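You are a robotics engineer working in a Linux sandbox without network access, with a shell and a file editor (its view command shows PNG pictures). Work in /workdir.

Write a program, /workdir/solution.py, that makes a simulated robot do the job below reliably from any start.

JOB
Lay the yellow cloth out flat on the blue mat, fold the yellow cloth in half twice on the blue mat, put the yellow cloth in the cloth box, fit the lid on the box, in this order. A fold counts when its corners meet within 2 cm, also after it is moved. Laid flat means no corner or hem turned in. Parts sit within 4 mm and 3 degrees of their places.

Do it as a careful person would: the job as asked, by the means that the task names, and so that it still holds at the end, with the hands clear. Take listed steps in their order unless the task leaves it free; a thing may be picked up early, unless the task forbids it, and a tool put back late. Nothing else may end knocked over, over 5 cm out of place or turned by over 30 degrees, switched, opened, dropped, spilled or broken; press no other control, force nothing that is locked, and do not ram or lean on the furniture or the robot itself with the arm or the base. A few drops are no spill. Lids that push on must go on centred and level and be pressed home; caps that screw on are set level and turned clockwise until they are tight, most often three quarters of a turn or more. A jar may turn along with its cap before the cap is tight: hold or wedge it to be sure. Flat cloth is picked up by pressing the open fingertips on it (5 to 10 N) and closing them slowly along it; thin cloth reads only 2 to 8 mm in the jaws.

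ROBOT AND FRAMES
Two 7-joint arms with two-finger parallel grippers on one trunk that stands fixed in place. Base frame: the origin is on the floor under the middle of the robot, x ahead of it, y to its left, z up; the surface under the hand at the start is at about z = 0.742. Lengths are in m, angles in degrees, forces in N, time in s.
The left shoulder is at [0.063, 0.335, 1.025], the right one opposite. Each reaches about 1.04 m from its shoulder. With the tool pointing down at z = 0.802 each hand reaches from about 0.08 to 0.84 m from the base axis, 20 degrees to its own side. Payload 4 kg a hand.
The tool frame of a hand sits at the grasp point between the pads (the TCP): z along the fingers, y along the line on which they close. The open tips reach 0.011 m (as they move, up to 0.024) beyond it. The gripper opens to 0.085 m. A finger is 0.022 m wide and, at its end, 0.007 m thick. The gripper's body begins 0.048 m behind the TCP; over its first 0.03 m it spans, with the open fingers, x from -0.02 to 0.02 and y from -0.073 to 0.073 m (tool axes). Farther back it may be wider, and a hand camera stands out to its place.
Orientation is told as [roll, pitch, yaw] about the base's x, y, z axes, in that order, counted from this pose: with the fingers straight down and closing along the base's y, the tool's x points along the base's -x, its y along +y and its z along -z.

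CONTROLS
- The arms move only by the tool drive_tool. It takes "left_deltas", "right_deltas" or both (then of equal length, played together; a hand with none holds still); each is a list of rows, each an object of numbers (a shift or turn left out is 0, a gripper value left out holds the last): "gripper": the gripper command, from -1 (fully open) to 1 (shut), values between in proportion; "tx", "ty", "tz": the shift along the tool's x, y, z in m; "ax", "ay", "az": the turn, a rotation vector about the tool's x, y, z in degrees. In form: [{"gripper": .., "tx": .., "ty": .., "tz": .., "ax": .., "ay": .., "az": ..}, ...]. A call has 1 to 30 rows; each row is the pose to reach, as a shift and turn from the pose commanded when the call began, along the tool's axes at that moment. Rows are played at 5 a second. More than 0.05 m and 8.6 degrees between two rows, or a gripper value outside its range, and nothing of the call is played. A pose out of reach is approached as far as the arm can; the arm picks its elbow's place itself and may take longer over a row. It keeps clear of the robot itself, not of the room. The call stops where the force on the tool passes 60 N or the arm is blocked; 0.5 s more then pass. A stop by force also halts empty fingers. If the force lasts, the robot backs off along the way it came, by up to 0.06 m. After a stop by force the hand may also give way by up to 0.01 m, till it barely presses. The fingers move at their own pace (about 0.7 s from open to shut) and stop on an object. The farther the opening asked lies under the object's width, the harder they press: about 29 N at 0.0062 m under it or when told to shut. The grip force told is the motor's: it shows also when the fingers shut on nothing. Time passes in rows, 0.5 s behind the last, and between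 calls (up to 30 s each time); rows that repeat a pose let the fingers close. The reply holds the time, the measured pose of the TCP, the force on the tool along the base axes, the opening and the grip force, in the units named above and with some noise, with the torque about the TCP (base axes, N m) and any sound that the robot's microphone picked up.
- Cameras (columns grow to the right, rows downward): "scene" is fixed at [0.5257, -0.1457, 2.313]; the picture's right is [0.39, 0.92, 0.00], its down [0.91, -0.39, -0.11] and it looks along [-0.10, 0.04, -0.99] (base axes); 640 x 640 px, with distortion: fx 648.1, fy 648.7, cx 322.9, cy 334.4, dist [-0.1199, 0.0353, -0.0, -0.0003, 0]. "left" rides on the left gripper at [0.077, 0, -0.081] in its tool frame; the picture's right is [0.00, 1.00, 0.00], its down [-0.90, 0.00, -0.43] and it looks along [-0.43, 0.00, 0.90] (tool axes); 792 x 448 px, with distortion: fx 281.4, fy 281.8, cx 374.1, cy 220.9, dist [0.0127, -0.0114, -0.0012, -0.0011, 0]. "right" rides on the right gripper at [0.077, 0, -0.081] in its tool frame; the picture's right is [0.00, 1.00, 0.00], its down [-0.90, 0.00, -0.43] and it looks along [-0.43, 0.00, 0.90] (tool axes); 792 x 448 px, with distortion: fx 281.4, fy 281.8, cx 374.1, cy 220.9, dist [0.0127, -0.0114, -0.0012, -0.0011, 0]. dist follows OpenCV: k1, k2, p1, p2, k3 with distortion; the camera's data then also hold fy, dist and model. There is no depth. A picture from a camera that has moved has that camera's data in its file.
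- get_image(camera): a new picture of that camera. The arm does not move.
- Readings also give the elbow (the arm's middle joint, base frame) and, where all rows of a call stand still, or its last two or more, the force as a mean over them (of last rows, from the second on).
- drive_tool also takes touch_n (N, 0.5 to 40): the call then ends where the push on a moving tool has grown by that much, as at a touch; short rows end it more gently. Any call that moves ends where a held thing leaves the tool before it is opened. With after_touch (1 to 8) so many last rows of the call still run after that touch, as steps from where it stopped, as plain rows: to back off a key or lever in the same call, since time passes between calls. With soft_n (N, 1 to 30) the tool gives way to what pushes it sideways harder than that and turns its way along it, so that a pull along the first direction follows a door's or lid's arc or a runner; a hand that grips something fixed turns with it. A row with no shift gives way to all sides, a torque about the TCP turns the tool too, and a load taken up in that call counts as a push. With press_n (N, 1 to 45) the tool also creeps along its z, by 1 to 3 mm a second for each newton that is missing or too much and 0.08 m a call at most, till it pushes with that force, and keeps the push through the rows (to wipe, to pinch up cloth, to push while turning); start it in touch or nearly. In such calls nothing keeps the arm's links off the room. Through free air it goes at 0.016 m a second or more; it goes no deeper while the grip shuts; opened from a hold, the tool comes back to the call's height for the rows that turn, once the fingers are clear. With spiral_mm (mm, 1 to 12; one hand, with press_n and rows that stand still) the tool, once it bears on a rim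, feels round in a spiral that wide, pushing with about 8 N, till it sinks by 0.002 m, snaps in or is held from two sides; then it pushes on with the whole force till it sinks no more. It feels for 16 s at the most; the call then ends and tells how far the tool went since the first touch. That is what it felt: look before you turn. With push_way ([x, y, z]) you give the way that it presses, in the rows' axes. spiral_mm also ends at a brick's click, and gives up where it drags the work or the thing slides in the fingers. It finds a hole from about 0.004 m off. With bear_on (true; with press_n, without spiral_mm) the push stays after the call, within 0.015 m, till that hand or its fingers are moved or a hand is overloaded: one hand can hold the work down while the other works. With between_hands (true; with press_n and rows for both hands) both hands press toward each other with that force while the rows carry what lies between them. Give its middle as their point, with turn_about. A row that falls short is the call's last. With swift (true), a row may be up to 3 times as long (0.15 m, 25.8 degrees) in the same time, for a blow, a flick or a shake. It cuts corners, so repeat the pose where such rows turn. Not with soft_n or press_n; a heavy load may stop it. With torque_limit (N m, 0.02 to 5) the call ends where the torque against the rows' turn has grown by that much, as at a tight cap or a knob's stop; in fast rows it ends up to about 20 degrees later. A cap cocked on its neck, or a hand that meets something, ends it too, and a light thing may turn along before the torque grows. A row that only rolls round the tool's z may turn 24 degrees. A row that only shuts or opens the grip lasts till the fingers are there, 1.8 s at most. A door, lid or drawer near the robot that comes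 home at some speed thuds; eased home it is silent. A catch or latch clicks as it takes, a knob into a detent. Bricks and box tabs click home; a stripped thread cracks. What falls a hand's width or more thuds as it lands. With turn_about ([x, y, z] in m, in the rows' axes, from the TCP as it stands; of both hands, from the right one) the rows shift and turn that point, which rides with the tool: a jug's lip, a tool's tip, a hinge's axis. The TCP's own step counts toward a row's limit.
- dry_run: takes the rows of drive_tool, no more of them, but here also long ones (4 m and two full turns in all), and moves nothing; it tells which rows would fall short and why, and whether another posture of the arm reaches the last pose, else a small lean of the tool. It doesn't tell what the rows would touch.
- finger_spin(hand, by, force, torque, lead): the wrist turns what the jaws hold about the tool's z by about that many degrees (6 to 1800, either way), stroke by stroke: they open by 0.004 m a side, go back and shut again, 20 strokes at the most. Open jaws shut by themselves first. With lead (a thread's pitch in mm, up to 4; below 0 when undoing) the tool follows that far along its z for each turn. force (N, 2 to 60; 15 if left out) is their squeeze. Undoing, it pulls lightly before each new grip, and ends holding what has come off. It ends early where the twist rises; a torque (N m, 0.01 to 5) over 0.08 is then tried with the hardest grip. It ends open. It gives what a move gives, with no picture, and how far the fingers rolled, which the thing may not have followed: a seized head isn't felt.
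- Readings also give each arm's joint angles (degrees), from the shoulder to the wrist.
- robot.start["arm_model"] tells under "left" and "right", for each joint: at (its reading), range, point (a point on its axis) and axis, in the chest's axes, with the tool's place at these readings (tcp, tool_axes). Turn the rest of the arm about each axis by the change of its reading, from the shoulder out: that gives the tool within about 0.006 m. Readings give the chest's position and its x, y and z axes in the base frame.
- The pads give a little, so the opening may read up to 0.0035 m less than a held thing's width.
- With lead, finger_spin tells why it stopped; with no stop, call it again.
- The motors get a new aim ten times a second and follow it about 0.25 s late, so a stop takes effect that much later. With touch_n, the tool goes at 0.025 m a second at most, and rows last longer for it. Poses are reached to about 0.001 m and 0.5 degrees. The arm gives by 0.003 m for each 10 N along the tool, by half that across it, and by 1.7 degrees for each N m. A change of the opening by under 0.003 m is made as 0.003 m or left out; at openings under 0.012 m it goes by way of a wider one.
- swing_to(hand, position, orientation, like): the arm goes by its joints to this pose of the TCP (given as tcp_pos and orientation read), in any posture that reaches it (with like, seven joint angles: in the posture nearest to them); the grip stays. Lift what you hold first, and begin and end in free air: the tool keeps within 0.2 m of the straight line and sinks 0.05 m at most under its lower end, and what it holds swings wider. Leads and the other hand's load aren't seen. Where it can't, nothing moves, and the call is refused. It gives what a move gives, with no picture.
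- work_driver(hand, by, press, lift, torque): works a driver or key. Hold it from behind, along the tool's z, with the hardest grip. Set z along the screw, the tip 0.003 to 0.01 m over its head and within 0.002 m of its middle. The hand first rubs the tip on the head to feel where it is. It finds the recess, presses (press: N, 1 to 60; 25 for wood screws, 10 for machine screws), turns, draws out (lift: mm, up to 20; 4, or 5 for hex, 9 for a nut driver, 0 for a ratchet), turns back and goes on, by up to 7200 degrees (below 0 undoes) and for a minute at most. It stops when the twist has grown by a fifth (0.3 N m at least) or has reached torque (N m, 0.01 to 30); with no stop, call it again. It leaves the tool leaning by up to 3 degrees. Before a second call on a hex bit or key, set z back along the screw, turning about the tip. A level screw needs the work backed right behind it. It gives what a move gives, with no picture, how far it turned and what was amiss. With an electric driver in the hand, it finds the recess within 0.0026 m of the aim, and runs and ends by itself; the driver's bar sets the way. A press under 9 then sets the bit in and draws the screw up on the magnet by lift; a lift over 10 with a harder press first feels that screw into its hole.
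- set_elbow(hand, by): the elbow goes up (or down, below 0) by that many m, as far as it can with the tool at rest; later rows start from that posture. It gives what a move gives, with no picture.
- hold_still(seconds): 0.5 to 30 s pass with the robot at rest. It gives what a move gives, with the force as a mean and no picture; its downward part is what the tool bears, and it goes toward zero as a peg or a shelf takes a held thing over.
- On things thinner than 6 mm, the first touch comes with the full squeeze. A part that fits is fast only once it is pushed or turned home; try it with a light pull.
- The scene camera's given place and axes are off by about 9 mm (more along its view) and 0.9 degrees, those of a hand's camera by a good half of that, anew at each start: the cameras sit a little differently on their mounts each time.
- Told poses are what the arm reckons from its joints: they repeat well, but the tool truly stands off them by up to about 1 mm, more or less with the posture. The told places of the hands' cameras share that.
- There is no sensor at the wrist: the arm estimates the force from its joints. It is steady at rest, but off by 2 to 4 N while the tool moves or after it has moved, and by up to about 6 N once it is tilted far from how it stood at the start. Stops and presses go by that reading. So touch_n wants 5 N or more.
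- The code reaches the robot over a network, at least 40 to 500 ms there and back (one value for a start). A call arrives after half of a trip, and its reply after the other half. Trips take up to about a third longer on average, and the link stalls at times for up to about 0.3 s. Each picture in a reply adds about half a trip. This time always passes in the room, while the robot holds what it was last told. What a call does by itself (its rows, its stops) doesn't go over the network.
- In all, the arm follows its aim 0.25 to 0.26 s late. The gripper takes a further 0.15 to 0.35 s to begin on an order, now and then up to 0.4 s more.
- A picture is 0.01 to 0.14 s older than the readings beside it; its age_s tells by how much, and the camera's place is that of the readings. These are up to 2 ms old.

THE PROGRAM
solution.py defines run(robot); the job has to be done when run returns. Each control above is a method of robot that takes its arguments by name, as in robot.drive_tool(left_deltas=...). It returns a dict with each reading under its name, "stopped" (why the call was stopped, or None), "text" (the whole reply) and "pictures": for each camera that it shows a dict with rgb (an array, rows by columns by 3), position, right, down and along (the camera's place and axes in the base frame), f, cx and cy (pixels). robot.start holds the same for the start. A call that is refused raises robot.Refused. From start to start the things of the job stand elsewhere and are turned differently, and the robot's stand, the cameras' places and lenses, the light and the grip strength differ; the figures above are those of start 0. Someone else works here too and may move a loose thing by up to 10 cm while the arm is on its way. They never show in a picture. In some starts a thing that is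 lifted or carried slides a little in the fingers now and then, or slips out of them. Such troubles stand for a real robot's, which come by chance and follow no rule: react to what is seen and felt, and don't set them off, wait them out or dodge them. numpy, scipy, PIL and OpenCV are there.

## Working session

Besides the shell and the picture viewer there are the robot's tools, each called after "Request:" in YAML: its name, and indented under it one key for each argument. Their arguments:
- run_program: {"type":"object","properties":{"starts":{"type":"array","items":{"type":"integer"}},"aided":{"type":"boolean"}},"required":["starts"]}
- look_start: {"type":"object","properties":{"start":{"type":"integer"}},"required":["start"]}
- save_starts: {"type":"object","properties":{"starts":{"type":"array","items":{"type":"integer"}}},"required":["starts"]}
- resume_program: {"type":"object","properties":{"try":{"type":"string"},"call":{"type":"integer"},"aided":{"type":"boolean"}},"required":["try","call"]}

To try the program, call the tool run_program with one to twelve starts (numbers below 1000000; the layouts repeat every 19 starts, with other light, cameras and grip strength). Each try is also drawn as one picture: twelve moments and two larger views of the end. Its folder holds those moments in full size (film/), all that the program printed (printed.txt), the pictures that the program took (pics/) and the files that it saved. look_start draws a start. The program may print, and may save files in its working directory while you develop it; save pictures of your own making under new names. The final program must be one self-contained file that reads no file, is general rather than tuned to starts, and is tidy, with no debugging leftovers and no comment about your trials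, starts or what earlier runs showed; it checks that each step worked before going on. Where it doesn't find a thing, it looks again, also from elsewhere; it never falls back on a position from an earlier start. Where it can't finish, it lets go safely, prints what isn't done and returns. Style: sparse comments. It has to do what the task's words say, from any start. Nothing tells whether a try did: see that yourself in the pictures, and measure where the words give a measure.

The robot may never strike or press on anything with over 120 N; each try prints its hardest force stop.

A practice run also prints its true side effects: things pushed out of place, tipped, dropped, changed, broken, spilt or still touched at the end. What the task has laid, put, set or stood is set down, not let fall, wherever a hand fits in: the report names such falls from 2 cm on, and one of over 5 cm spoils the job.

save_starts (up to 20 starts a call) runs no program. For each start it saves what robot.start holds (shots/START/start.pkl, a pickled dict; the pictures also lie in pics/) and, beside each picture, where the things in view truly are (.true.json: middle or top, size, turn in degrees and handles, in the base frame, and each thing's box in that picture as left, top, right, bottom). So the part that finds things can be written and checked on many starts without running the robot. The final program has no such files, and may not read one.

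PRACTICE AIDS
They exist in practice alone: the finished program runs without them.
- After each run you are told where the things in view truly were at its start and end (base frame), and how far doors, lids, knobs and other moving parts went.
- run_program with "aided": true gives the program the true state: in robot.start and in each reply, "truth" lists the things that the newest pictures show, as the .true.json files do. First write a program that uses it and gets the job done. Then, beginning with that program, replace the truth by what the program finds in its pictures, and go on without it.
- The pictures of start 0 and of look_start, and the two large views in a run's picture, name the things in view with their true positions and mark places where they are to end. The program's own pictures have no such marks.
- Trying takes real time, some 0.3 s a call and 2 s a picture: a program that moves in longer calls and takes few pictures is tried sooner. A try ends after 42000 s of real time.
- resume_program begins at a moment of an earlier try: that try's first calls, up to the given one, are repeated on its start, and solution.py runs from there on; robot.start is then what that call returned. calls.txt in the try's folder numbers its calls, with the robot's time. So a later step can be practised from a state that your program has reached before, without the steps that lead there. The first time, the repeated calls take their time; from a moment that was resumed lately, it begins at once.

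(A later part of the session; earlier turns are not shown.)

View /tmp/m0.png

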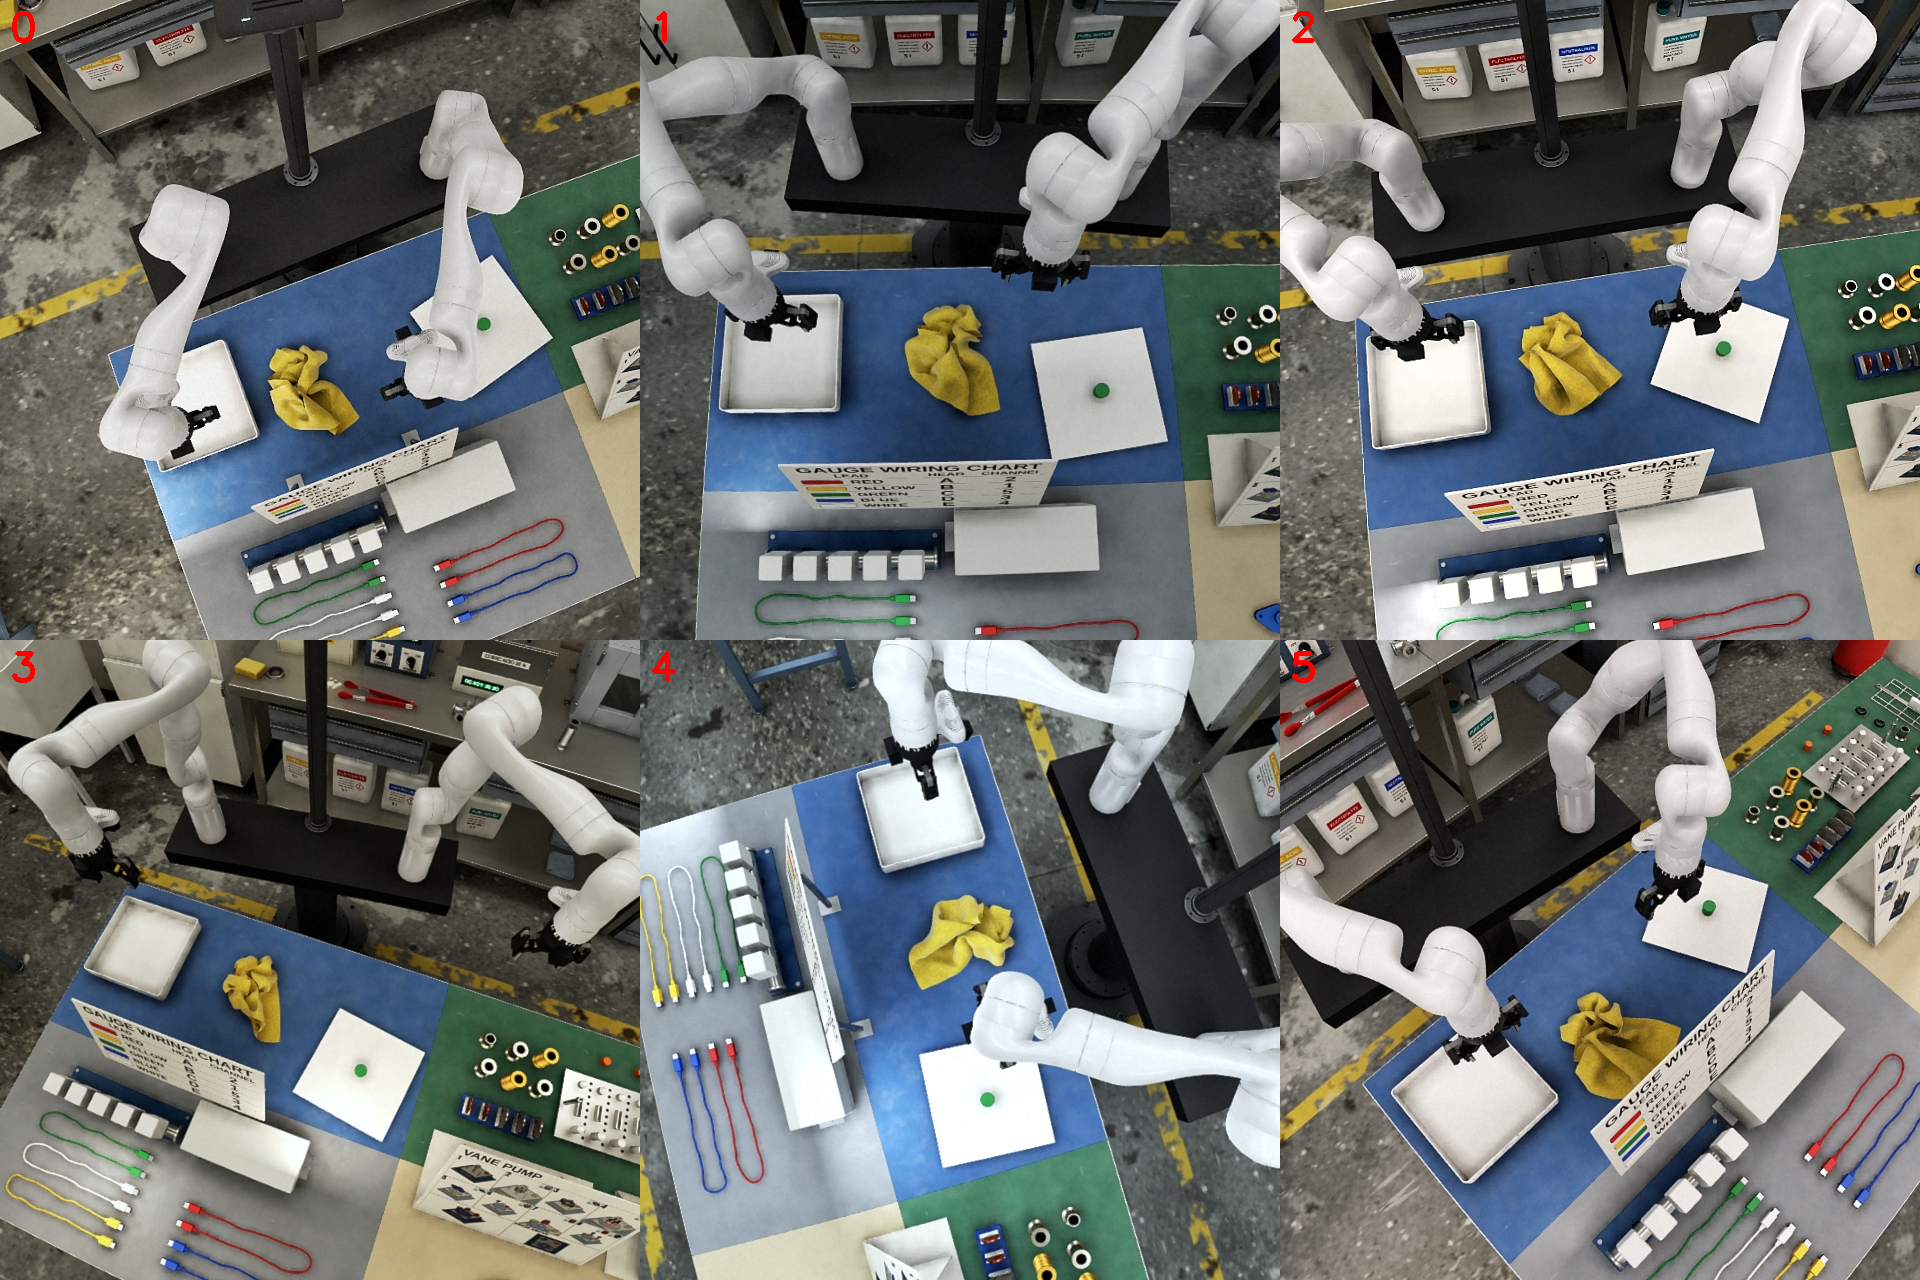

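View /tmp/m1.png

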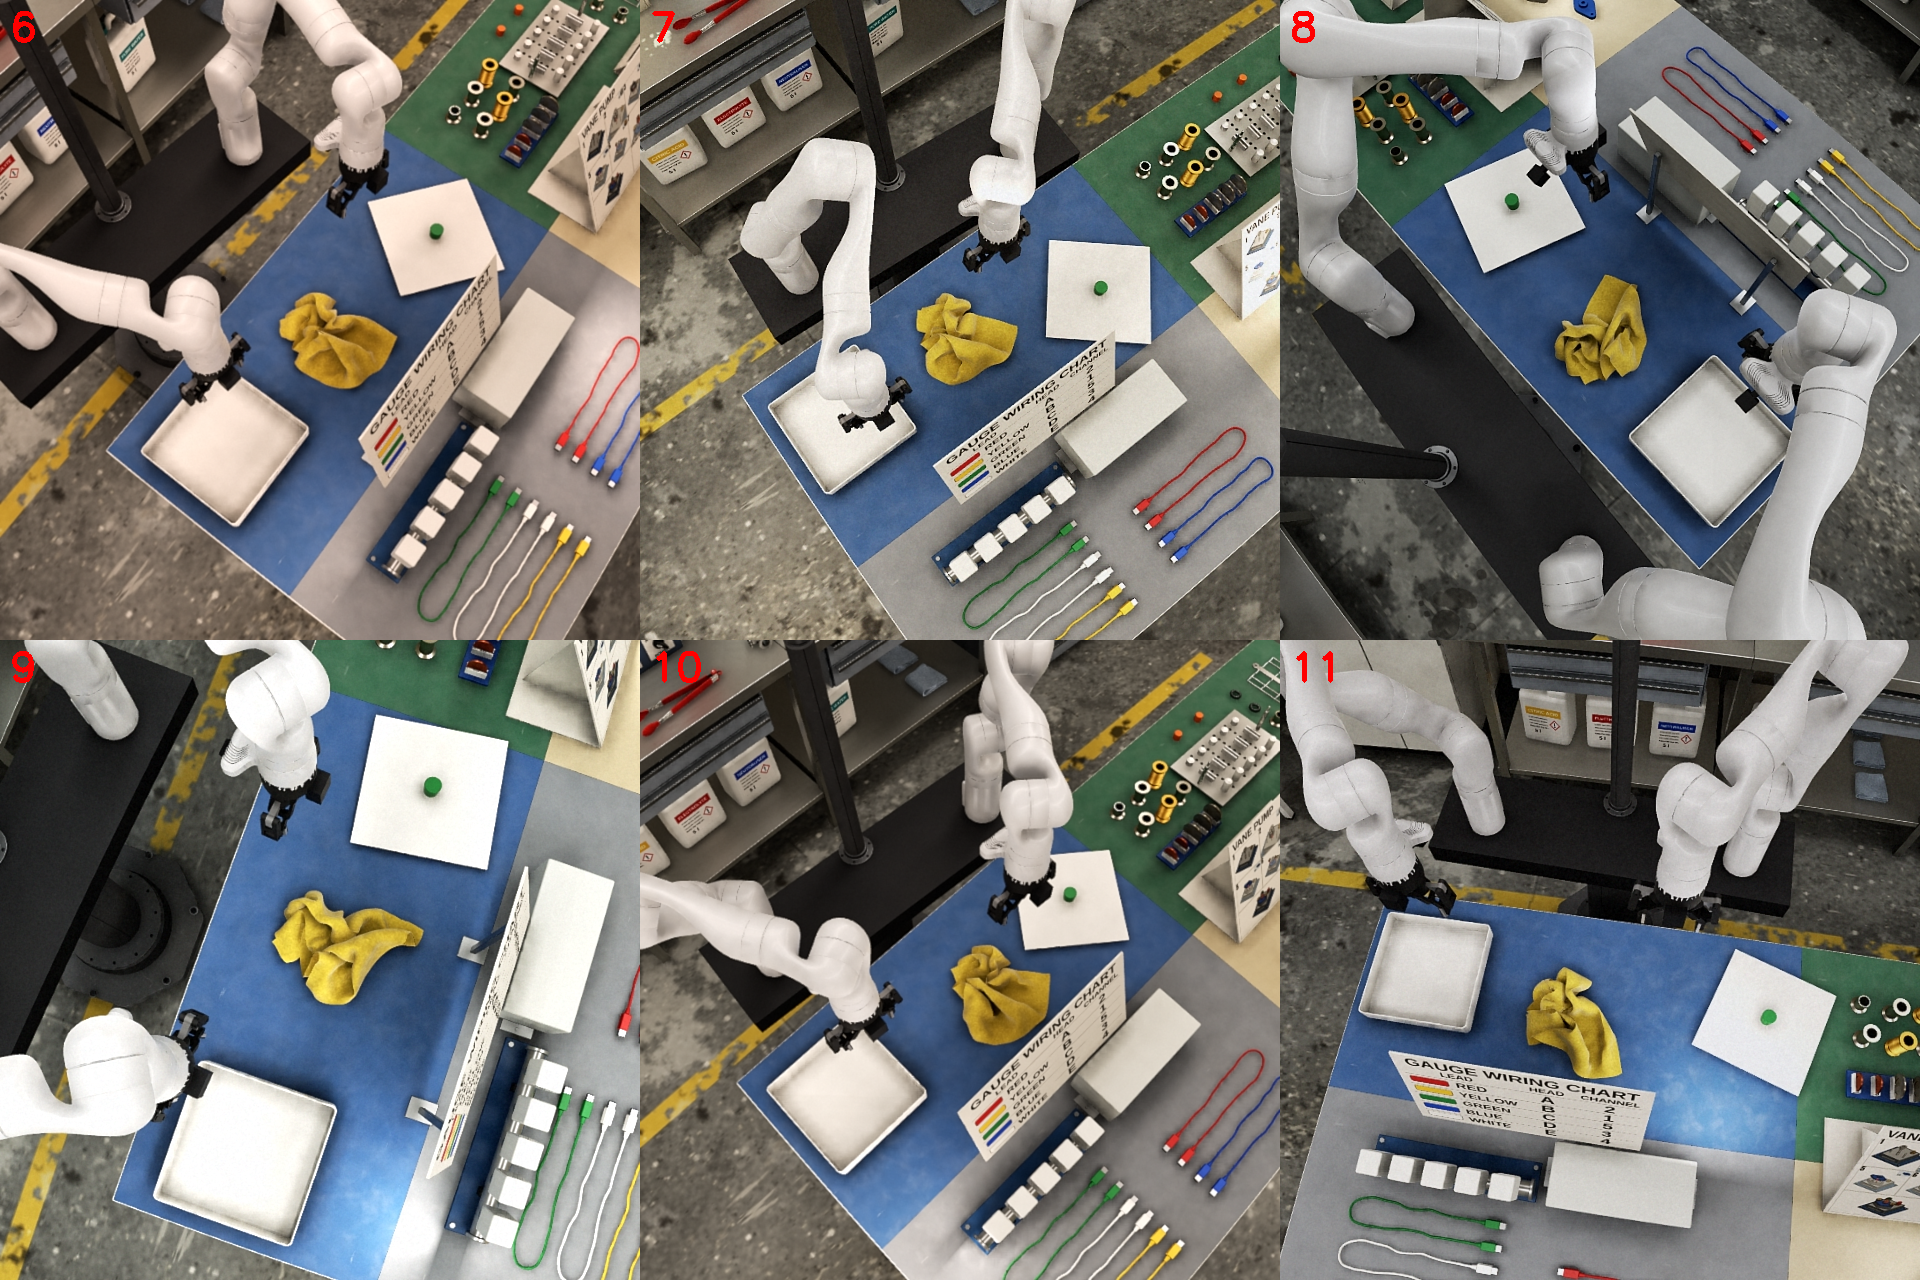

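View /tmp/m2.png

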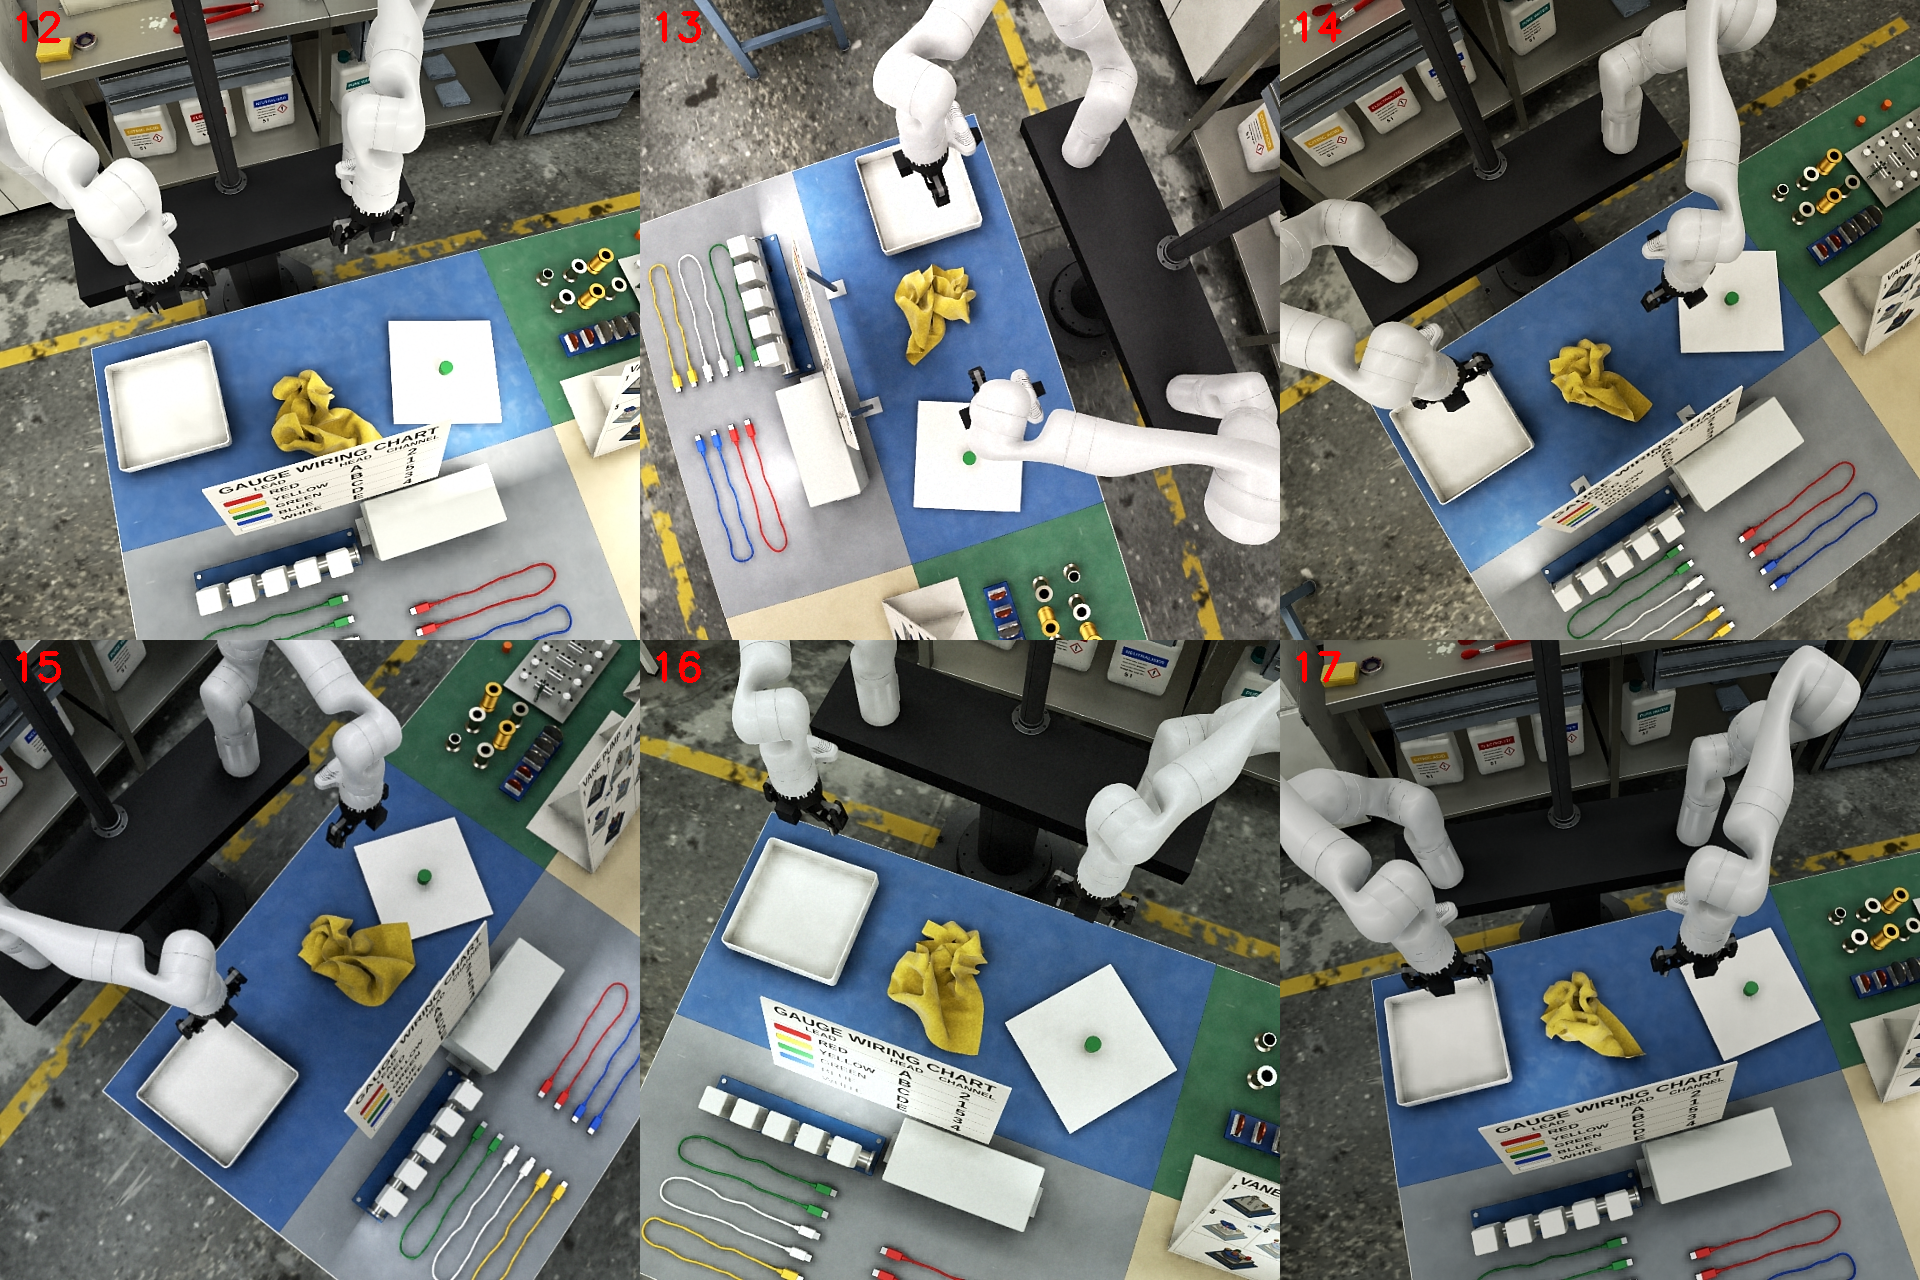

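```bash
cd /workdir; python3 -c "
import json,pickle
for i in range(19):
    t=json.load(open(f'shots/{i}/pics/000_scene.true.json'))['things']
    s=pickle.load(open(f'shots/{i}/start.pkl','rb'))
    print(i, s['left_tcp_pos'], s['right_tcp_pos'], s['pictures']['scene']['position'])
    for a in t:
        print('   ',{k:v for k,v in a.items() if k not in ('box','corners','tilt')})
"
```

```text
0 [0.5442, 0.0132, 1.0779] [0.4549, -0.4248, 1.0905] [ 0.5257 -0.1457  2.313 ]
    {'name': 'yellow cloth', 'centre': [0.453, -0.203, 0.761], 'top_z': 0.811, 'own_corners': [[0.423, -0.176, 0.743], [0.344, -0.227, 0.75], [0.434, -0.273, 0.743], [0.575, -0.105, 0.743]], 'lies_open': 0.25}
    {'name': 'blue mat', 'top': [0.453, -0.121, 0.742], 'size': [0.487, 1.02], 'yaw': 178.0}
    {'name': 'cloth box', 'top': [0.396, -0.464, 0.746], 'size': [0.244, 0.244], 'yaw': -92.0}
    {'name': 'box lid', 'centre': [0.485, 0.258, 0.761], 'size': [0.254, 0.254, 0.038], 'yaw': -78.0, 'foot_top_z': [0.742, 0.78]}
    {'name': 'cloth box', 'centre': [0.396, -0.464, 0.764], 'size': [0.25, 0.25, 0.045], 'yaw': -92.0, 'foot_top_z': [0.742, 0.787]}
1 [0.4483, 0.1025, 1.089] [0.5328, -0.3303, 0.9899] [ 0.7789 -0.0071  1.9377]
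    {'name': 'yellow cloth', 'centre': [0.502, -0.035, 0.761], 'top_z': 0.81, 'own_corners': [[0.467, -0.006, 0.743], [0.407, -0.074, 0.745], [0.493, -0.112, 0.743], [0.623, 0.081, 0.743]], 'lies_open': 0.27}
    {'name': 'blue mat', 'top': [0.556, -0.048, 0.742], 'size': [0.487, 1.02], 'yaw': -174.0}
    {'name': 'cloth box', 'top': [0.543, -0.396, 0.746], 'size': [0.244, 0.244], 'yaw': -84.0}
    {'name': 'box lid', 'centre': [0.572, 0.291, 0.761], 'size': [0.254, 0.254, 0.038], 'yaw': 13.0, 'foot_top_z': [0.742, 0.78]}
    {'name': 'cloth box', 'centre': [0.543, -0.396, 0.764], 'size': [0.25, 0.25, 0.045], 'yaw': -84.0, 'foot_top_z': [0.742, 0.787]}
2 [0.5127, 0.18, 1.044] [0.4686, -0.276, 1.0215] [ 0.7564 -0.0204  1.9337]
    {'name': 'yellow cloth', 'centre': [0.472, -0.063, 0.759], 'top_z': 0.803, 'own_corners': [[0.447, -0.051, 0.743], [0.395, -0.132, 0.749], [0.512, -0.124, 0.743], [0.536, 0.07, 0.743]], 'lies_open': 0.26}
    {'name': 'blue mat', 'top': [0.538, -0.014, 0.742], 'size': [0.487, 1.02], 'yaw': 179.0}
    {'name': 'cloth box', 'top': [0.487, -0.358, 0.746], 'size': [0.244, 0.244], 'yaw': -91.0}
    {'name': 'box lid', 'centre': [0.523, 0.3, 0.761], 'size': [0.254, 0.254, 0.038], 'yaw': -30.0, 'foot_top_z': [0.742, 0.78]}
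    {'name': 'cloth box', 'centre': [0.487, -0.358, 0.764], 'size': [0.25, 0.25, 0.045], 'yaw': -91.0, 'foot_top_z': [0.742, 0.787]}
3 [0.4466, 0.6016, 1.0564] [0.4728, -0.3453, 1.0676] [0.9172 0.2401 1.9111]
    {'name': 'yellow cloth', 'centre': [0.557, -0.044, 0.762], 'top_z': 0.797, 'own_corners': [[0.52, -0.025, 0.743], [0.468, -0.076, 0.762], [0.552, -0.115, 0.748], [0.678, 0.067, 0.744]], 'lies_open': 0.22}
    {'name': 'blue mat', 'top': [0.593, -0.047, 0.742], 'size': [0.487, 1.02], 'yaw': 173.0}
    {'name': 'cloth box', 'top': [0.505, -0.383, 0.746], 'size': [0.244, 0.244], 'yaw': -97.0}
    {'name': 'box lid', 'centre': [0.71, 0.291, 0.761], 'size': [0.254, 0.254, 0.038], 'yaw': 74.0, 'foot_top_z': [0.742, 0.78]}
    {'name': 'cloth box', 'centre': [0.505, -0.383, 0.764], 'size': [0.25, 0.25, 0.045], 'yaw': -97.0, 'foot_top_z': [0.742, 0.787]}
    {'name': 'short steel stub', 'centre': [0.555, 0.608, 0.758], 'size': [0.04, 0.038, 0.032], 'yaw': -97.0, 'foot_top_z': [0.742, 0.774]}
    {'name': 'flanged steel tube', 'centre': [0.574, 0.682, 0.77], 'size': [0.04, 0.038, 0.056], 'yaw': -97.0, 'foot_top_z': [0.742, 0.798]}
    {'name': 'flanged steel tube', 'centre': [0.635, 0.604, 0.77], 'size': [0.04, 0.038, 0.056], 'yaw': -97.0, 'foot_top_z': [0.742, 0.798]}
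    {'name': 'bronze bellows', 'centre': [0.578, 0.757, 0.777], 'size': [0.04, 0.038, 0.07], 'yaw': -97.0, 'foot_top_z': [0.742, 0.812]}
    {'name': 'bronze bellows', 'centre': [0.654, 0.677, 0.777], 'size': [0.04, 0.038, 0.07], 'yaw': -97.0, 'foot_top_z': [0.742, 0.812]}
    {'name': 'flanged steel tube', 'centre': [0.658, 0.752, 0.77], 'size': [0.04, 0.038, 0.056], 'yaw': -97.0, 'foot_top_z': [0.742, 0.798]}
    {'name': 'small copper blank', 'centre': [0.736, 0.573, 0.77], 'size': [0.04, 0.04, 0.006], 'yaw': -7.0, 'foot_top_z': [0.749, 0.791]}
    {'name': 'small copper blank', 'centre': [0.741, 0.617, 0.77], 'size': [0.04, 0.04, 0.006], 'yaw': -7.0, 'foot_top_z': [0.749, 0.791]}
    {'name': 'large steel blank', 'centre': [0.746, 0.661, 0.777], 'size': [0.055, 0.055, 0.006], 'yaw': -7.0, 'foot_top_z': [0.749, 0.806]}
    {'name': 'large steel blank', 'centre': [0.752, 0.704, 0.777], 'size': [0.055, 0.055, 0.006], 'yaw': -7.0, 'foot_top_z': [0.749, 0.806]}
    {'name': 'blank holder', 'centre': [0.748, 0.661, 0.754], 'size': [0.21, 0.06, 0.024], 'yaw': -97.0, 'foot_top_z': [0.742, 0.766]}
4 [0.532, 0.1127, 1.0087] [0.503, -0.3737, 1.0272] [0.5916 0.1189 1.947 ]
    {'name': 'yellow cloth', 'centre': [0.494, -0.106, 0.762], 'top_z': 0.807, 'own_corners': [[0.462, -0.06, 0.744], [0.386, -0.131, 0.75], [0.467, -0.173, 0.743], [0.639, -0.023, 0.743]], 'lies_open': 0.27}
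    {'name': 'blue mat', 'top': [0.572, -0.089, 0.742], 'size': [0.487, 1.02], 'yaw': 177.0}
    {'name': 'cloth box', 'top': [0.509, -0.431, 0.746], 'size': [0.244, 0.244], 'yaw': -93.0}
    {'name': 'box lid', 'centre': [0.579, 0.255, 0.761], 'size': [0.254, 0.254, 0.038], 'yaw': 173.0, 'foot_top_z': [0.742, 0.78]}
    {'name': 'cloth box', 'centre': [0.509, -0.431, 0.764], 'size': [0.25, 0.25, 0.045], 'yaw': -93.0, 'foot_top_z': [0.742, 0.787]}
5 [0.4858, 0.2439, 0.9868] [0.5154, -0.1734, 0.9848] [ 0.8242 -0.1806  1.8767]
    {'name': 'yellow cloth', 'centre': [0.586, 0.03, 0.761], 'top_z': 0.804, 'own_corners': [[0.542, 0.056, 0.743], [0.5, -0.036, 0.754], [0.602, -0.052, 0.743], [0.661, 0.177, 0.743]], 'lies_open': 0.33}
    {'name': 'blue mat', 'top': [0.526, 0.081, 0.742], 'size': [0.487, 1.02], 'yaw': -173.0}
    {'name': 'cloth box', 'top': [0.521, -0.266, 0.746], 'size': [0.244, 0.244], 'yaw': -83.0}
    {'name': 'box lid', 'centre': [0.477, 0.416, 0.761], 'size': [0.254, 0.254, 0.038], 'yaw': -56.0, 'foot_top_z': [0.742, 0.78]}
    {'name': 'cloth box', 'centre': [0.521, -0.266, 0.764], 'size': [0.25, 0.25, 0.045], 'yaw': -83.0, 'foot_top_z': [0.742, 0.787]}
6 [0.4727, 0.2682, 1.0509] [0.5214, -0.1521, 0.9858] [ 0.9058 -0.2994  2.1928]
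    {'name': 'yellow cloth', 'centre': [0.549, 0.107, 0.761], 'top_z': 0.814, 'own_corners': [[0.512, 0.133, 0.742], [0.448, 0.062, 0.752], [0.546, 0.023, 0.743], [0.656, 0.195, 0.743]], 'lies_open': 0.29}
    {'name': 'blue mat', 'top': [0.567, 0.136, 0.742], 'size': [0.487, 1.02], 'yaw': -173.0}
    {'name': 'cloth box', 'top': [0.56, -0.212, 0.746], 'size': [0.244, 0.244], 'yaw': -83.0}
    {'name': 'box lid', 'centre': [0.563, 0.466, 0.761], 'size': [0.254, 0.254, 0.038], 'yaw': 149.0, 'foot_top_z': [0.742, 0.78]}
    {'name': 'cloth box', 'centre': [0.56, -0.212, 0.764], 'size': [0.25, 0.25, 0.045], 'yaw': -83.0, 'foot_top_z': [0.742, 0.787]}
7 [0.3747, 0.0341, 1.0145] [0.5105, -0.3326, 0.9985] [ 0.7821 -0.295   2.2555]
    {'name': 'yellow cloth', 'centre': [0.402, -0.094, 0.76], 'top_z': 0.809, 'own_corners': [[0.37, -0.073, 0.743], [0.302, -0.135, 0.757], [0.418, -0.166, 0.743], [0.466, 0.047, 0.743]], 'lies_open': 0.29}
    {'name': 'blue mat', 'top': [0.456, -0.074, 0.742], 'size': [0.487, 1.02], 'yaw': -177.0}
    {'name': 'cloth box', 'top': [0.43, -0.42, 0.746], 'size': [0.244, 0.244], 'yaw': -87.0}
    {'name': 'box lid', 'centre': [0.505, 0.264, 0.761], 'size': [0.254, 0.254, 0.038], 'yaw': 142.0, 'foot_top_z': [0.742, 0.78]}
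    {'name': 'cloth box', 'centre': [0.43, -0.42, 0.764], 'size': [0.25, 0.25, 0.045], 'yaw': -87.0, 'foot_top_z': [0.742, 0.787]}
8 [0.505, 0.2016, 1.0026] [0.5072, -0.2883, 1.0211] [ 0.1943 -0.2396  1.9036]
    {'name': 'yellow cloth', 'centre': [0.378, -0.008, 0.762], 'top_z': 0.809, 'own_corners': [[0.351, 0.022, 0.742], [0.291, -0.063, 0.745], [0.365, -0.087, 0.743], [0.484, 0.103, 0.743]], 'lies_open': 0.26}
    {'name': 'blue mat', 'top': [0.446, 0.025, 0.742], 'size': [0.487, 1.02], 'yaw': -177.0}
    {'name': 'cloth box', 'top': [0.419, -0.322, 0.746], 'size': [0.244, 0.244], 'yaw': -87.0}
    {'name': 'box lid', 'centre': [0.429, 0.371, 0.761], 'size': [0.254, 0.254, 0.038], 'yaw': -14.0, 'foot_top_z': [0.742, 0.78]}
    {'name': 'cloth box', 'centre': [0.419, -0.322, 0.764], 'size': [0.25, 0.25, 0.045], 'yaw': -87.0, 'foot_top_z': [0.742, 0.787]}
9 [0.4918, 0.2315, 0.9898] [0.5148, -0.1742, 1.0373] [ 0.6783 -0.0609  1.9515]
    {'name': 'yellow cloth', 'centre': [0.618, 0.098, 0.761], 'top_z': 0.804, 'own_corners': [[0.58, 0.123, 0.743], [0.517, 0.055, 0.752], [0.611, 0.02, 0.743], [0.758, 0.184, 0.743]], 'lies_open': 0.25}
    {'name': 'blue mat', 'top': [0.644, 0.049, 0.742], 'size': [0.487, 1.02], 'yaw': -175.0}
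    {'name': 'cloth box', 'top': [0.627, -0.298, 0.746], 'size': [0.244, 0.244], 'yaw': -85.0}
    {'name': 'box lid', 'centre': [0.669, 0.429, 0.761], 'size': [0.254, 0.254, 0.038], 'yaw': -168.0, 'foot_top_z': [0.742, 0.78]}
    {'name': 'cloth box', 'centre': [0.627, -0.298, 0.764], 'size': [0.25, 0.25, 0.045], 'yaw': -85.0, 'foot_top_z': [0.742, 0.787]}
10 [0.4554, 0.0645, 1.0912] [0.455, -0.2976, 1.0771] [ 0.8343 -0.4011  2.1941]
    {'name': 'yellow cloth', 'centre': [0.454, 0.008, 0.759], 'top_z': 0.8, 'own_corners': [[0.424, 0.048, 0.742], [0.358, -0.033, 0.751], [0.498, -0.059, 0.747], [0.517, 0.138, 0.746]], 'lies_open': 0.31}
    {'name': 'blue mat', 'top': [0.461, -0.048, 0.742], 'size': [0.487, 1.02], 'yaw': -176.0}
    {'name': 'cloth box', 'top': [0.436, -0.394, 0.746], 'size': [0.244, 0.244], 'yaw': -86.0}
    {'name': 'box lid', 'centre': [0.404, 0.31, 0.761], 'size': [0.254, 0.254, 0.038], 'yaw': -125.0, 'foot_top_z': [0.742, 0.78]}
    {'name': 'cloth box', 'centre': [0.436, -0.394, 0.764], 'size': [0.25, 0.25, 0.045], 'yaw': -86.0, 'foot_top_z': [0.742, 0.787]}
11 [0.4292, 0.1652, 1.0811] [0.4672, -0.2787, 1.0497] [0.848  0.1331 1.9143]
    {'name': 'yellow cloth', 'centre': [0.54, -0.019, 0.762], 'top_z': 0.812, 'own_corners': [[0.499, -0.015, 0.743], [0.465, -0.084, 0.748], [0.551, -0.105, 0.748], [0.639, 0.129, 0.743]], 'lies_open': 0.26}
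    {'name': 'blue mat', 'top': [0.531, -0.002, 0.742], 'size': [0.487, 1.02], 'yaw': -178.0}
    {'name': 'cloth box', 'top': [0.498, -0.348, 0.746], 'size': [0.244, 0.244], 'yaw': -88.0}
    {'name': 'box lid', 'centre': [0.465, 0.425, 0.761], 'size': [0.254, 0.254, 0.038], 'yaw': -106.0, 'foot_top_z': [0.742, 0.78]}
    {'name': 'cloth box', 'centre': [0.498, -0.348, 0.764], 'size': [0.25, 0.25, 0.045], 'yaw': -88.0, 'foot_top_z': [0.742, 0.787]}
12 [0.4145, 0.1995, 1.0741] [0.4285, -0.1658, 1.0847] [ 0.8656 -0.0329  1.9106]
    {'name': 'yellow cloth', 'centre': [0.636, 0.013, 0.762], 'top_z': 0.804, 'own_corners': [[0.592, 0.039, 0.743], [0.527, -0.019, 0.751], [0.628, -0.054, 0.743], [0.736, 0.151, 0.743]], 'lies_open': 0.27}
    {'name': 'blue mat', 'top': [0.575, 0.044, 0.742], 'size': [0.487, 1.02], 'yaw': 178.0}
    {'name': 'cloth box', 'top': [0.514, -0.298, 0.746], 'size': [0.244, 0.244], 'yaw': -92.0}
    {'name': 'box lid', 'centre': [0.633, 0.344, 0.761], 'size': [0.254, 0.254, 0.038], 'yaw': 72.0, 'foot_top_z': [0.742, 0.78]}
    {'name': 'cloth box', 'centre': [0.514, -0.298, 0.764], 'size': [0.25, 0.25, 0.045], 'yaw': -92.0, 'foot_top_z': [0.742, 0.787]}
13 [0.5215, 0.151, 0.9991] [0.4646, -0.2835, 1.0569] [0.5387 0.0769 1.9576]
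    {'name': 'yellow cloth', 'centre': [0.54, -0.103, 0.763], 'top_z': 0.813, 'own_corners': [[0.51, -0.076, 0.743], [0.449, -0.159, 0.749], [0.548, -0.187, 0.743], [0.647, 0.018, 0.744]], 'lies_open': 0.23}
    {'name': 'blue mat', 'top': [0.552, -0.031, 0.742], 'size': [0.487, 1.02], 'yaw': 176.0}
    {'name': 'cloth box', 'top': [0.48, -0.371, 0.746], 'size': [0.244, 0.244], 'yaw': -94.0}
    {'name': 'box lid', 'centre': [0.605, 0.268, 0.761], 'size': [0.254, 0.254, 0.038], 'yaw': -114.0, 'foot_top_z': [0.742, 0.78]}
    {'name': 'cloth box', 'centre': [0.48, -0.371, 0.764], 'size': [0.25, 0.25, 0.045], 'yaw': -94.0, 'foot_top_z': [0.742, 0.787]}
14 [0.5215, 0.1526, 1.0] [0.4654, -0.2814, 1.0402] [ 0.6502 -0.089   1.9476]
    {'name': 'yellow cloth', 'centre': [0.558, -0.072, 0.765], 'top_z': 0.806, 'own_corners': [[0.532, -0.048, 0.742], [0.47, -0.13, 0.751], [0.571, -0.126, 0.759], [0.689, 0.025, 0.745]], 'lies_open': 0.22}
    {'name': 'blue mat', 'top': [0.543, -0.043, 0.742], 'size': [0.487, 1.02], 'yaw': -179.0}
    {'name': 'cloth box', 'top': [0.504, -0.388, 0.746], 'size': [0.244, 0.244], 'yaw': -89.0}
    {'name': 'box lid', 'centre': [0.577, 0.323, 0.761], 'size': [0.254, 0.254, 0.038], 'yaw': -31.0, 'foot_top_z': [0.742, 0.78]}
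    {'name': 'cloth box', 'centre': [0.504, -0.388, 0.764], 'size': [0.25, 0.25, 0.045], 'yaw': -89.0, 'foot_top_z': [0.742, 0.787]}
15 [0.4628, 0.2844, 1.0265] [0.5219, -0.1515, 1.0279] [ 0.8029 -0.1884  2.2646]
    {'name': 'yellow cloth', 'centre': [0.584, 0.149, 0.761], 'top_z': 0.811, 'own_corners': [[0.544, 0.167, 0.743], [0.504, 0.07, 0.75], [0.607, 0.08, 0.743], [0.63, 0.296, 0.753]], 'lies_open': 0.3}
    {'name': 'blue mat', 'top': [0.592, 0.09, 0.742], 'size': [0.487, 1.02], 'yaw': -174.0}
    {'name': 'cloth box', 'top': [0.582, -0.257, 0.746], 'size': [0.244, 0.244], 'yaw': -84.0}
    {'name': 'box lid', 'centre': [0.589, 0.398, 0.761], 'size': [0.254, 0.254, 0.038], 'yaw': 151.0, 'foot_top_z': [0.742, 0.78]}
    {'name': 'cloth box', 'centre': [0.582, -0.257, 0.764], 'size': [0.25, 0.25, 0.045], 'yaw': -84.0, 'foot_top_z': [0.742, 0.787]}
16 [0.4685, 0.2761, 1.0662] [0.493, -0.2283, 1.0403] [0.96   0.2589 2.2492]
    {'name': 'yellow cloth', 'centre': [0.583, 0.064, 0.76], 'top_z': 0.812, 'own_corners': [[0.541, 0.092, 0.743], [0.497, -0.011, 0.768], [0.575, -0.011, 0.743], [0.711, 0.192, 0.743]], 'lies_open': 0.31}
    {'name': 'blue mat', 'top': [0.609, 0.085, 0.742], 'size': [0.487, 1.02], 'yaw': -177.0}
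    {'name': 'cloth box', 'top': [0.582, -0.261, 0.746], 'size': [0.244, 0.244], 'yaw': -87.0}
    {'name': 'box lid', 'centre': [0.606, 0.395, 0.761], 'size': [0.254, 0.254, 0.038], 'yaw': 53.0, 'foot_top_z': [0.742, 0.78]}
    {'name': 'cloth box', 'centre': [0.582, -0.261, 0.764], 'size': [0.25, 0.25, 0.045], 'yaw': -87.0, 'foot_top_z': [0.742, 0.787]}
17 [0.5205, 0.1572, 1.0206] [0.4764, -0.2618, 1.036] [ 0.8117 -0.0481  1.9173]
    {'name': 'yellow cloth', 'centre': [0.505, -0.055, 0.764], 'top_z': 0.811, 'own_corners': [[0.456, -0.028, 0.743], [0.415, -0.111, 0.744], [0.534, -0.126, 0.743], [0.62, 0.073, 0.772]], 'lies_open': 0.22}
    {'name': 'blue mat', 'top': [0.529, -0.013, 0.742], 'size': [0.487, 1.02], 'yaw': -176.0}
    {'name': 'cloth box', 'top': [0.505, -0.36, 0.746], 'size': [0.244, 0.244], 'yaw': -86.0}
    {'name': 'box lid', 'centre': [0.519, 0.345, 0.761], 'size': [0.254, 0.254, 0.038], 'yaw': -169.0, 'foot_top_z': [0.742, 0.78]}
    {'name': 'cloth box', 'centre': [0.505, -0.36, 0.764], 'size': [0.25, 0.25, 0.045], 'yaw': -86.0, 'foot_top_z': [0.742, 0.787]}
18 [0.4831, 0.2494, 1.0082] [0.495, -0.2246, 1.0038] [ 0.8674 -0.0211  2.2713]
    {'name': 'yellow cloth', 'centre': [0.586, 0.094, 0.761], 'top_z': 0.808, 'own_corners': [[0.549, 0.105, 0.743], [0.524, 0.006, 0.754], [0.63, 0.02, 0.749], [0.628, 0.256, 0.746]], 'lies_open': 0.23}
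    {'name': 'blue mat', 'top': [0.596, 0.051, 0.742], 'size': [0.487, 1.02], 'yaw': -177.0}
    {'name': 'cloth box', 'top': [0.569, -0.296, 0.746], 'size': [0.244, 0.244], 'yaw': -87.0}
    {'name': 'box lid', 'centre': [0.553, 0.419, 0.761], 'size': [0.254, 0.254, 0.038], 'yaw': -119.0, 'foot_top_z': [0.742, 0.78]}
    {'name': 'cloth box', 'centre': [0.569, -0.296, 0.764], 'size': [0.25, 0.25, 0.045], 'yaw': -87.0, 'foot_top_z': [0.742, 0.787]}
```

```bash
cd /workdir; python3 -c "
import cv2, numpy as np
ims=[]
for i in [1,2,9,15]:
    ims.append(np.hstack([cv2.imread(f'shots/{i}/pics/000_right.png'),cv2.imread(f'shots/{i}/pics/000_left.png')]))
cv2.imwrite('/tmp/a.png',np.vstack(ims))
"; cat shots/3/pics/000_left.true.json | head -c 3000
```

```text
{"time_s": 0.0, "things": [{"name": "yellow cloth", "centre": [0.557, -0.044, 0.762], "corners": [[0.488, -0.108, 0.746], [0.689, 0.014, 0.759], [0.678, 0.067, 0.744], [0.446, -0.027, 0.746]], "top_z": 0.797, "own_corners": [[0.52, -0.025, 0.743], [0.468, -0.076, 0.762], [0.552, -0.115, 0.748], [0.678, 0.067, 0.744]], "lies_open": 0.22, "box": [-78, 149, 66, 295]}, {"name": "blue mat", "top": [0.593, -0.047, 0.742], "size": [0.487, 1.02], "yaw": 173.0}, {"name": "cloth box", "top": [0.505, -0.383, 0.746], "size": [0.244, 0.244], "yaw": -97.0}, {"name": "box lid", "centre": [0.71, 0.291, 0.761], "size": [0.254, 0.254, 0.038], "yaw": 74.0, "tilt": 0, "foot_top_z": [0.742, 0.78], "box": [112, 222, 278, 363]}, {"name": "cloth box", "centre": [0.505, -0.383, 0.764], "size": [0.25, 0.25, 0.045], "yaw": -97.0, "tilt": 0, "foot_top_z": [0.742, 0.787]}, {"name": "short steel stub", "centre": [0.555, 0.608, 0.758], "size": [0.04, 0.038, 0.032], "yaw": -97.0, "tilt": 0, "foot_top_z": [0.742, 0.774], "box": [364, 210, 391, 239]},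 {"name": "flanged steel tube", "centre": [0.574, 0.682, 0.77], "size": [0.04, 0.038, 0.056], "yaw": -97.0, "tilt": 0, "foot_top_z": [0.742, 0.798], "box": [411, 221, 444, 263]}, {"name": "flanged steel tube", "centre": [0.635, 0.604, 0.77], "size": [0.04, 0.038, 0.056], "yaw": -97.0, "tilt": 0, "foot_top_z": [0.742, 0.798], "box": [361, 255, 388, 296]}, {"name": "bronze bellows", "centre": [0.578, 0.757, 0.777], "size": [0.04, 0.038, 0.07], "yaw": -97.0, "tilt": 0, "foot_top_z": [0.742, 0.812], "box": [457, 224, 501, 271]}, {"name": "bronze bellows", "centre": [0.654, 0.677, 0.777], "size": [0.04, 0.038, 0.07], "yaw": -97.0, "tilt": 0, "foot_top_z": [0.742, 0.812], "box": [405, 264, 437, 313]}, {"name": "flanged steel tube", "centre": [0.658, 0.752, 0.77], "size": [0.04, 0.038, 0.056], "yaw": -97.0, "tilt": 0, "foot_top_z": [0.742, 0.798], "box": [448, 266, 474, 308]}, {"name": "small copper blank", "centre": [0.736, 0.573, 0.77], "size": [0.04, 0.04, 0.006], "yaw": -7.0, "tilt": 90, "foot_top_z": [0.749, 0.791], "box": [353, 310, 359, 334]}, {"name": "small copper blank", "centre": [0.741, 0.617, 0.77], "size": [0.04, 0.04, 0.006], "yaw": -7.0, "tilt": 90, "foot_top_z": [0.749, 0.791], "box": [378, 312, 384, 337]}, {"name": "large steel blank", "centre": [0.746, 0.661, 0.777], "size": [0.055, 0.055, 0.006], "yaw": -7.0, "tilt": 90, "foot_top_z": [0.749, 0.806], "box": [402, 314, 411, 348]}, {"name": "large steel blank", "centre": [0.752, 0.704, 0.777], "size": [0.055, 0.055, 0.006], "yaw": -7.0, "tilt": 90, "foot_top_z": [0.749, 0.806], "box": [425, 316, 437, 350]}, {"name": "blank holder", "centre": [0.748, 0.661, 0.754], "size": [0.21, 0.06, 0.024], "yaw": -97.0, "tilt": 0, "foot_top_z": [0.742, 0.766], "box": [346, 297, 464, 339]}]}
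```

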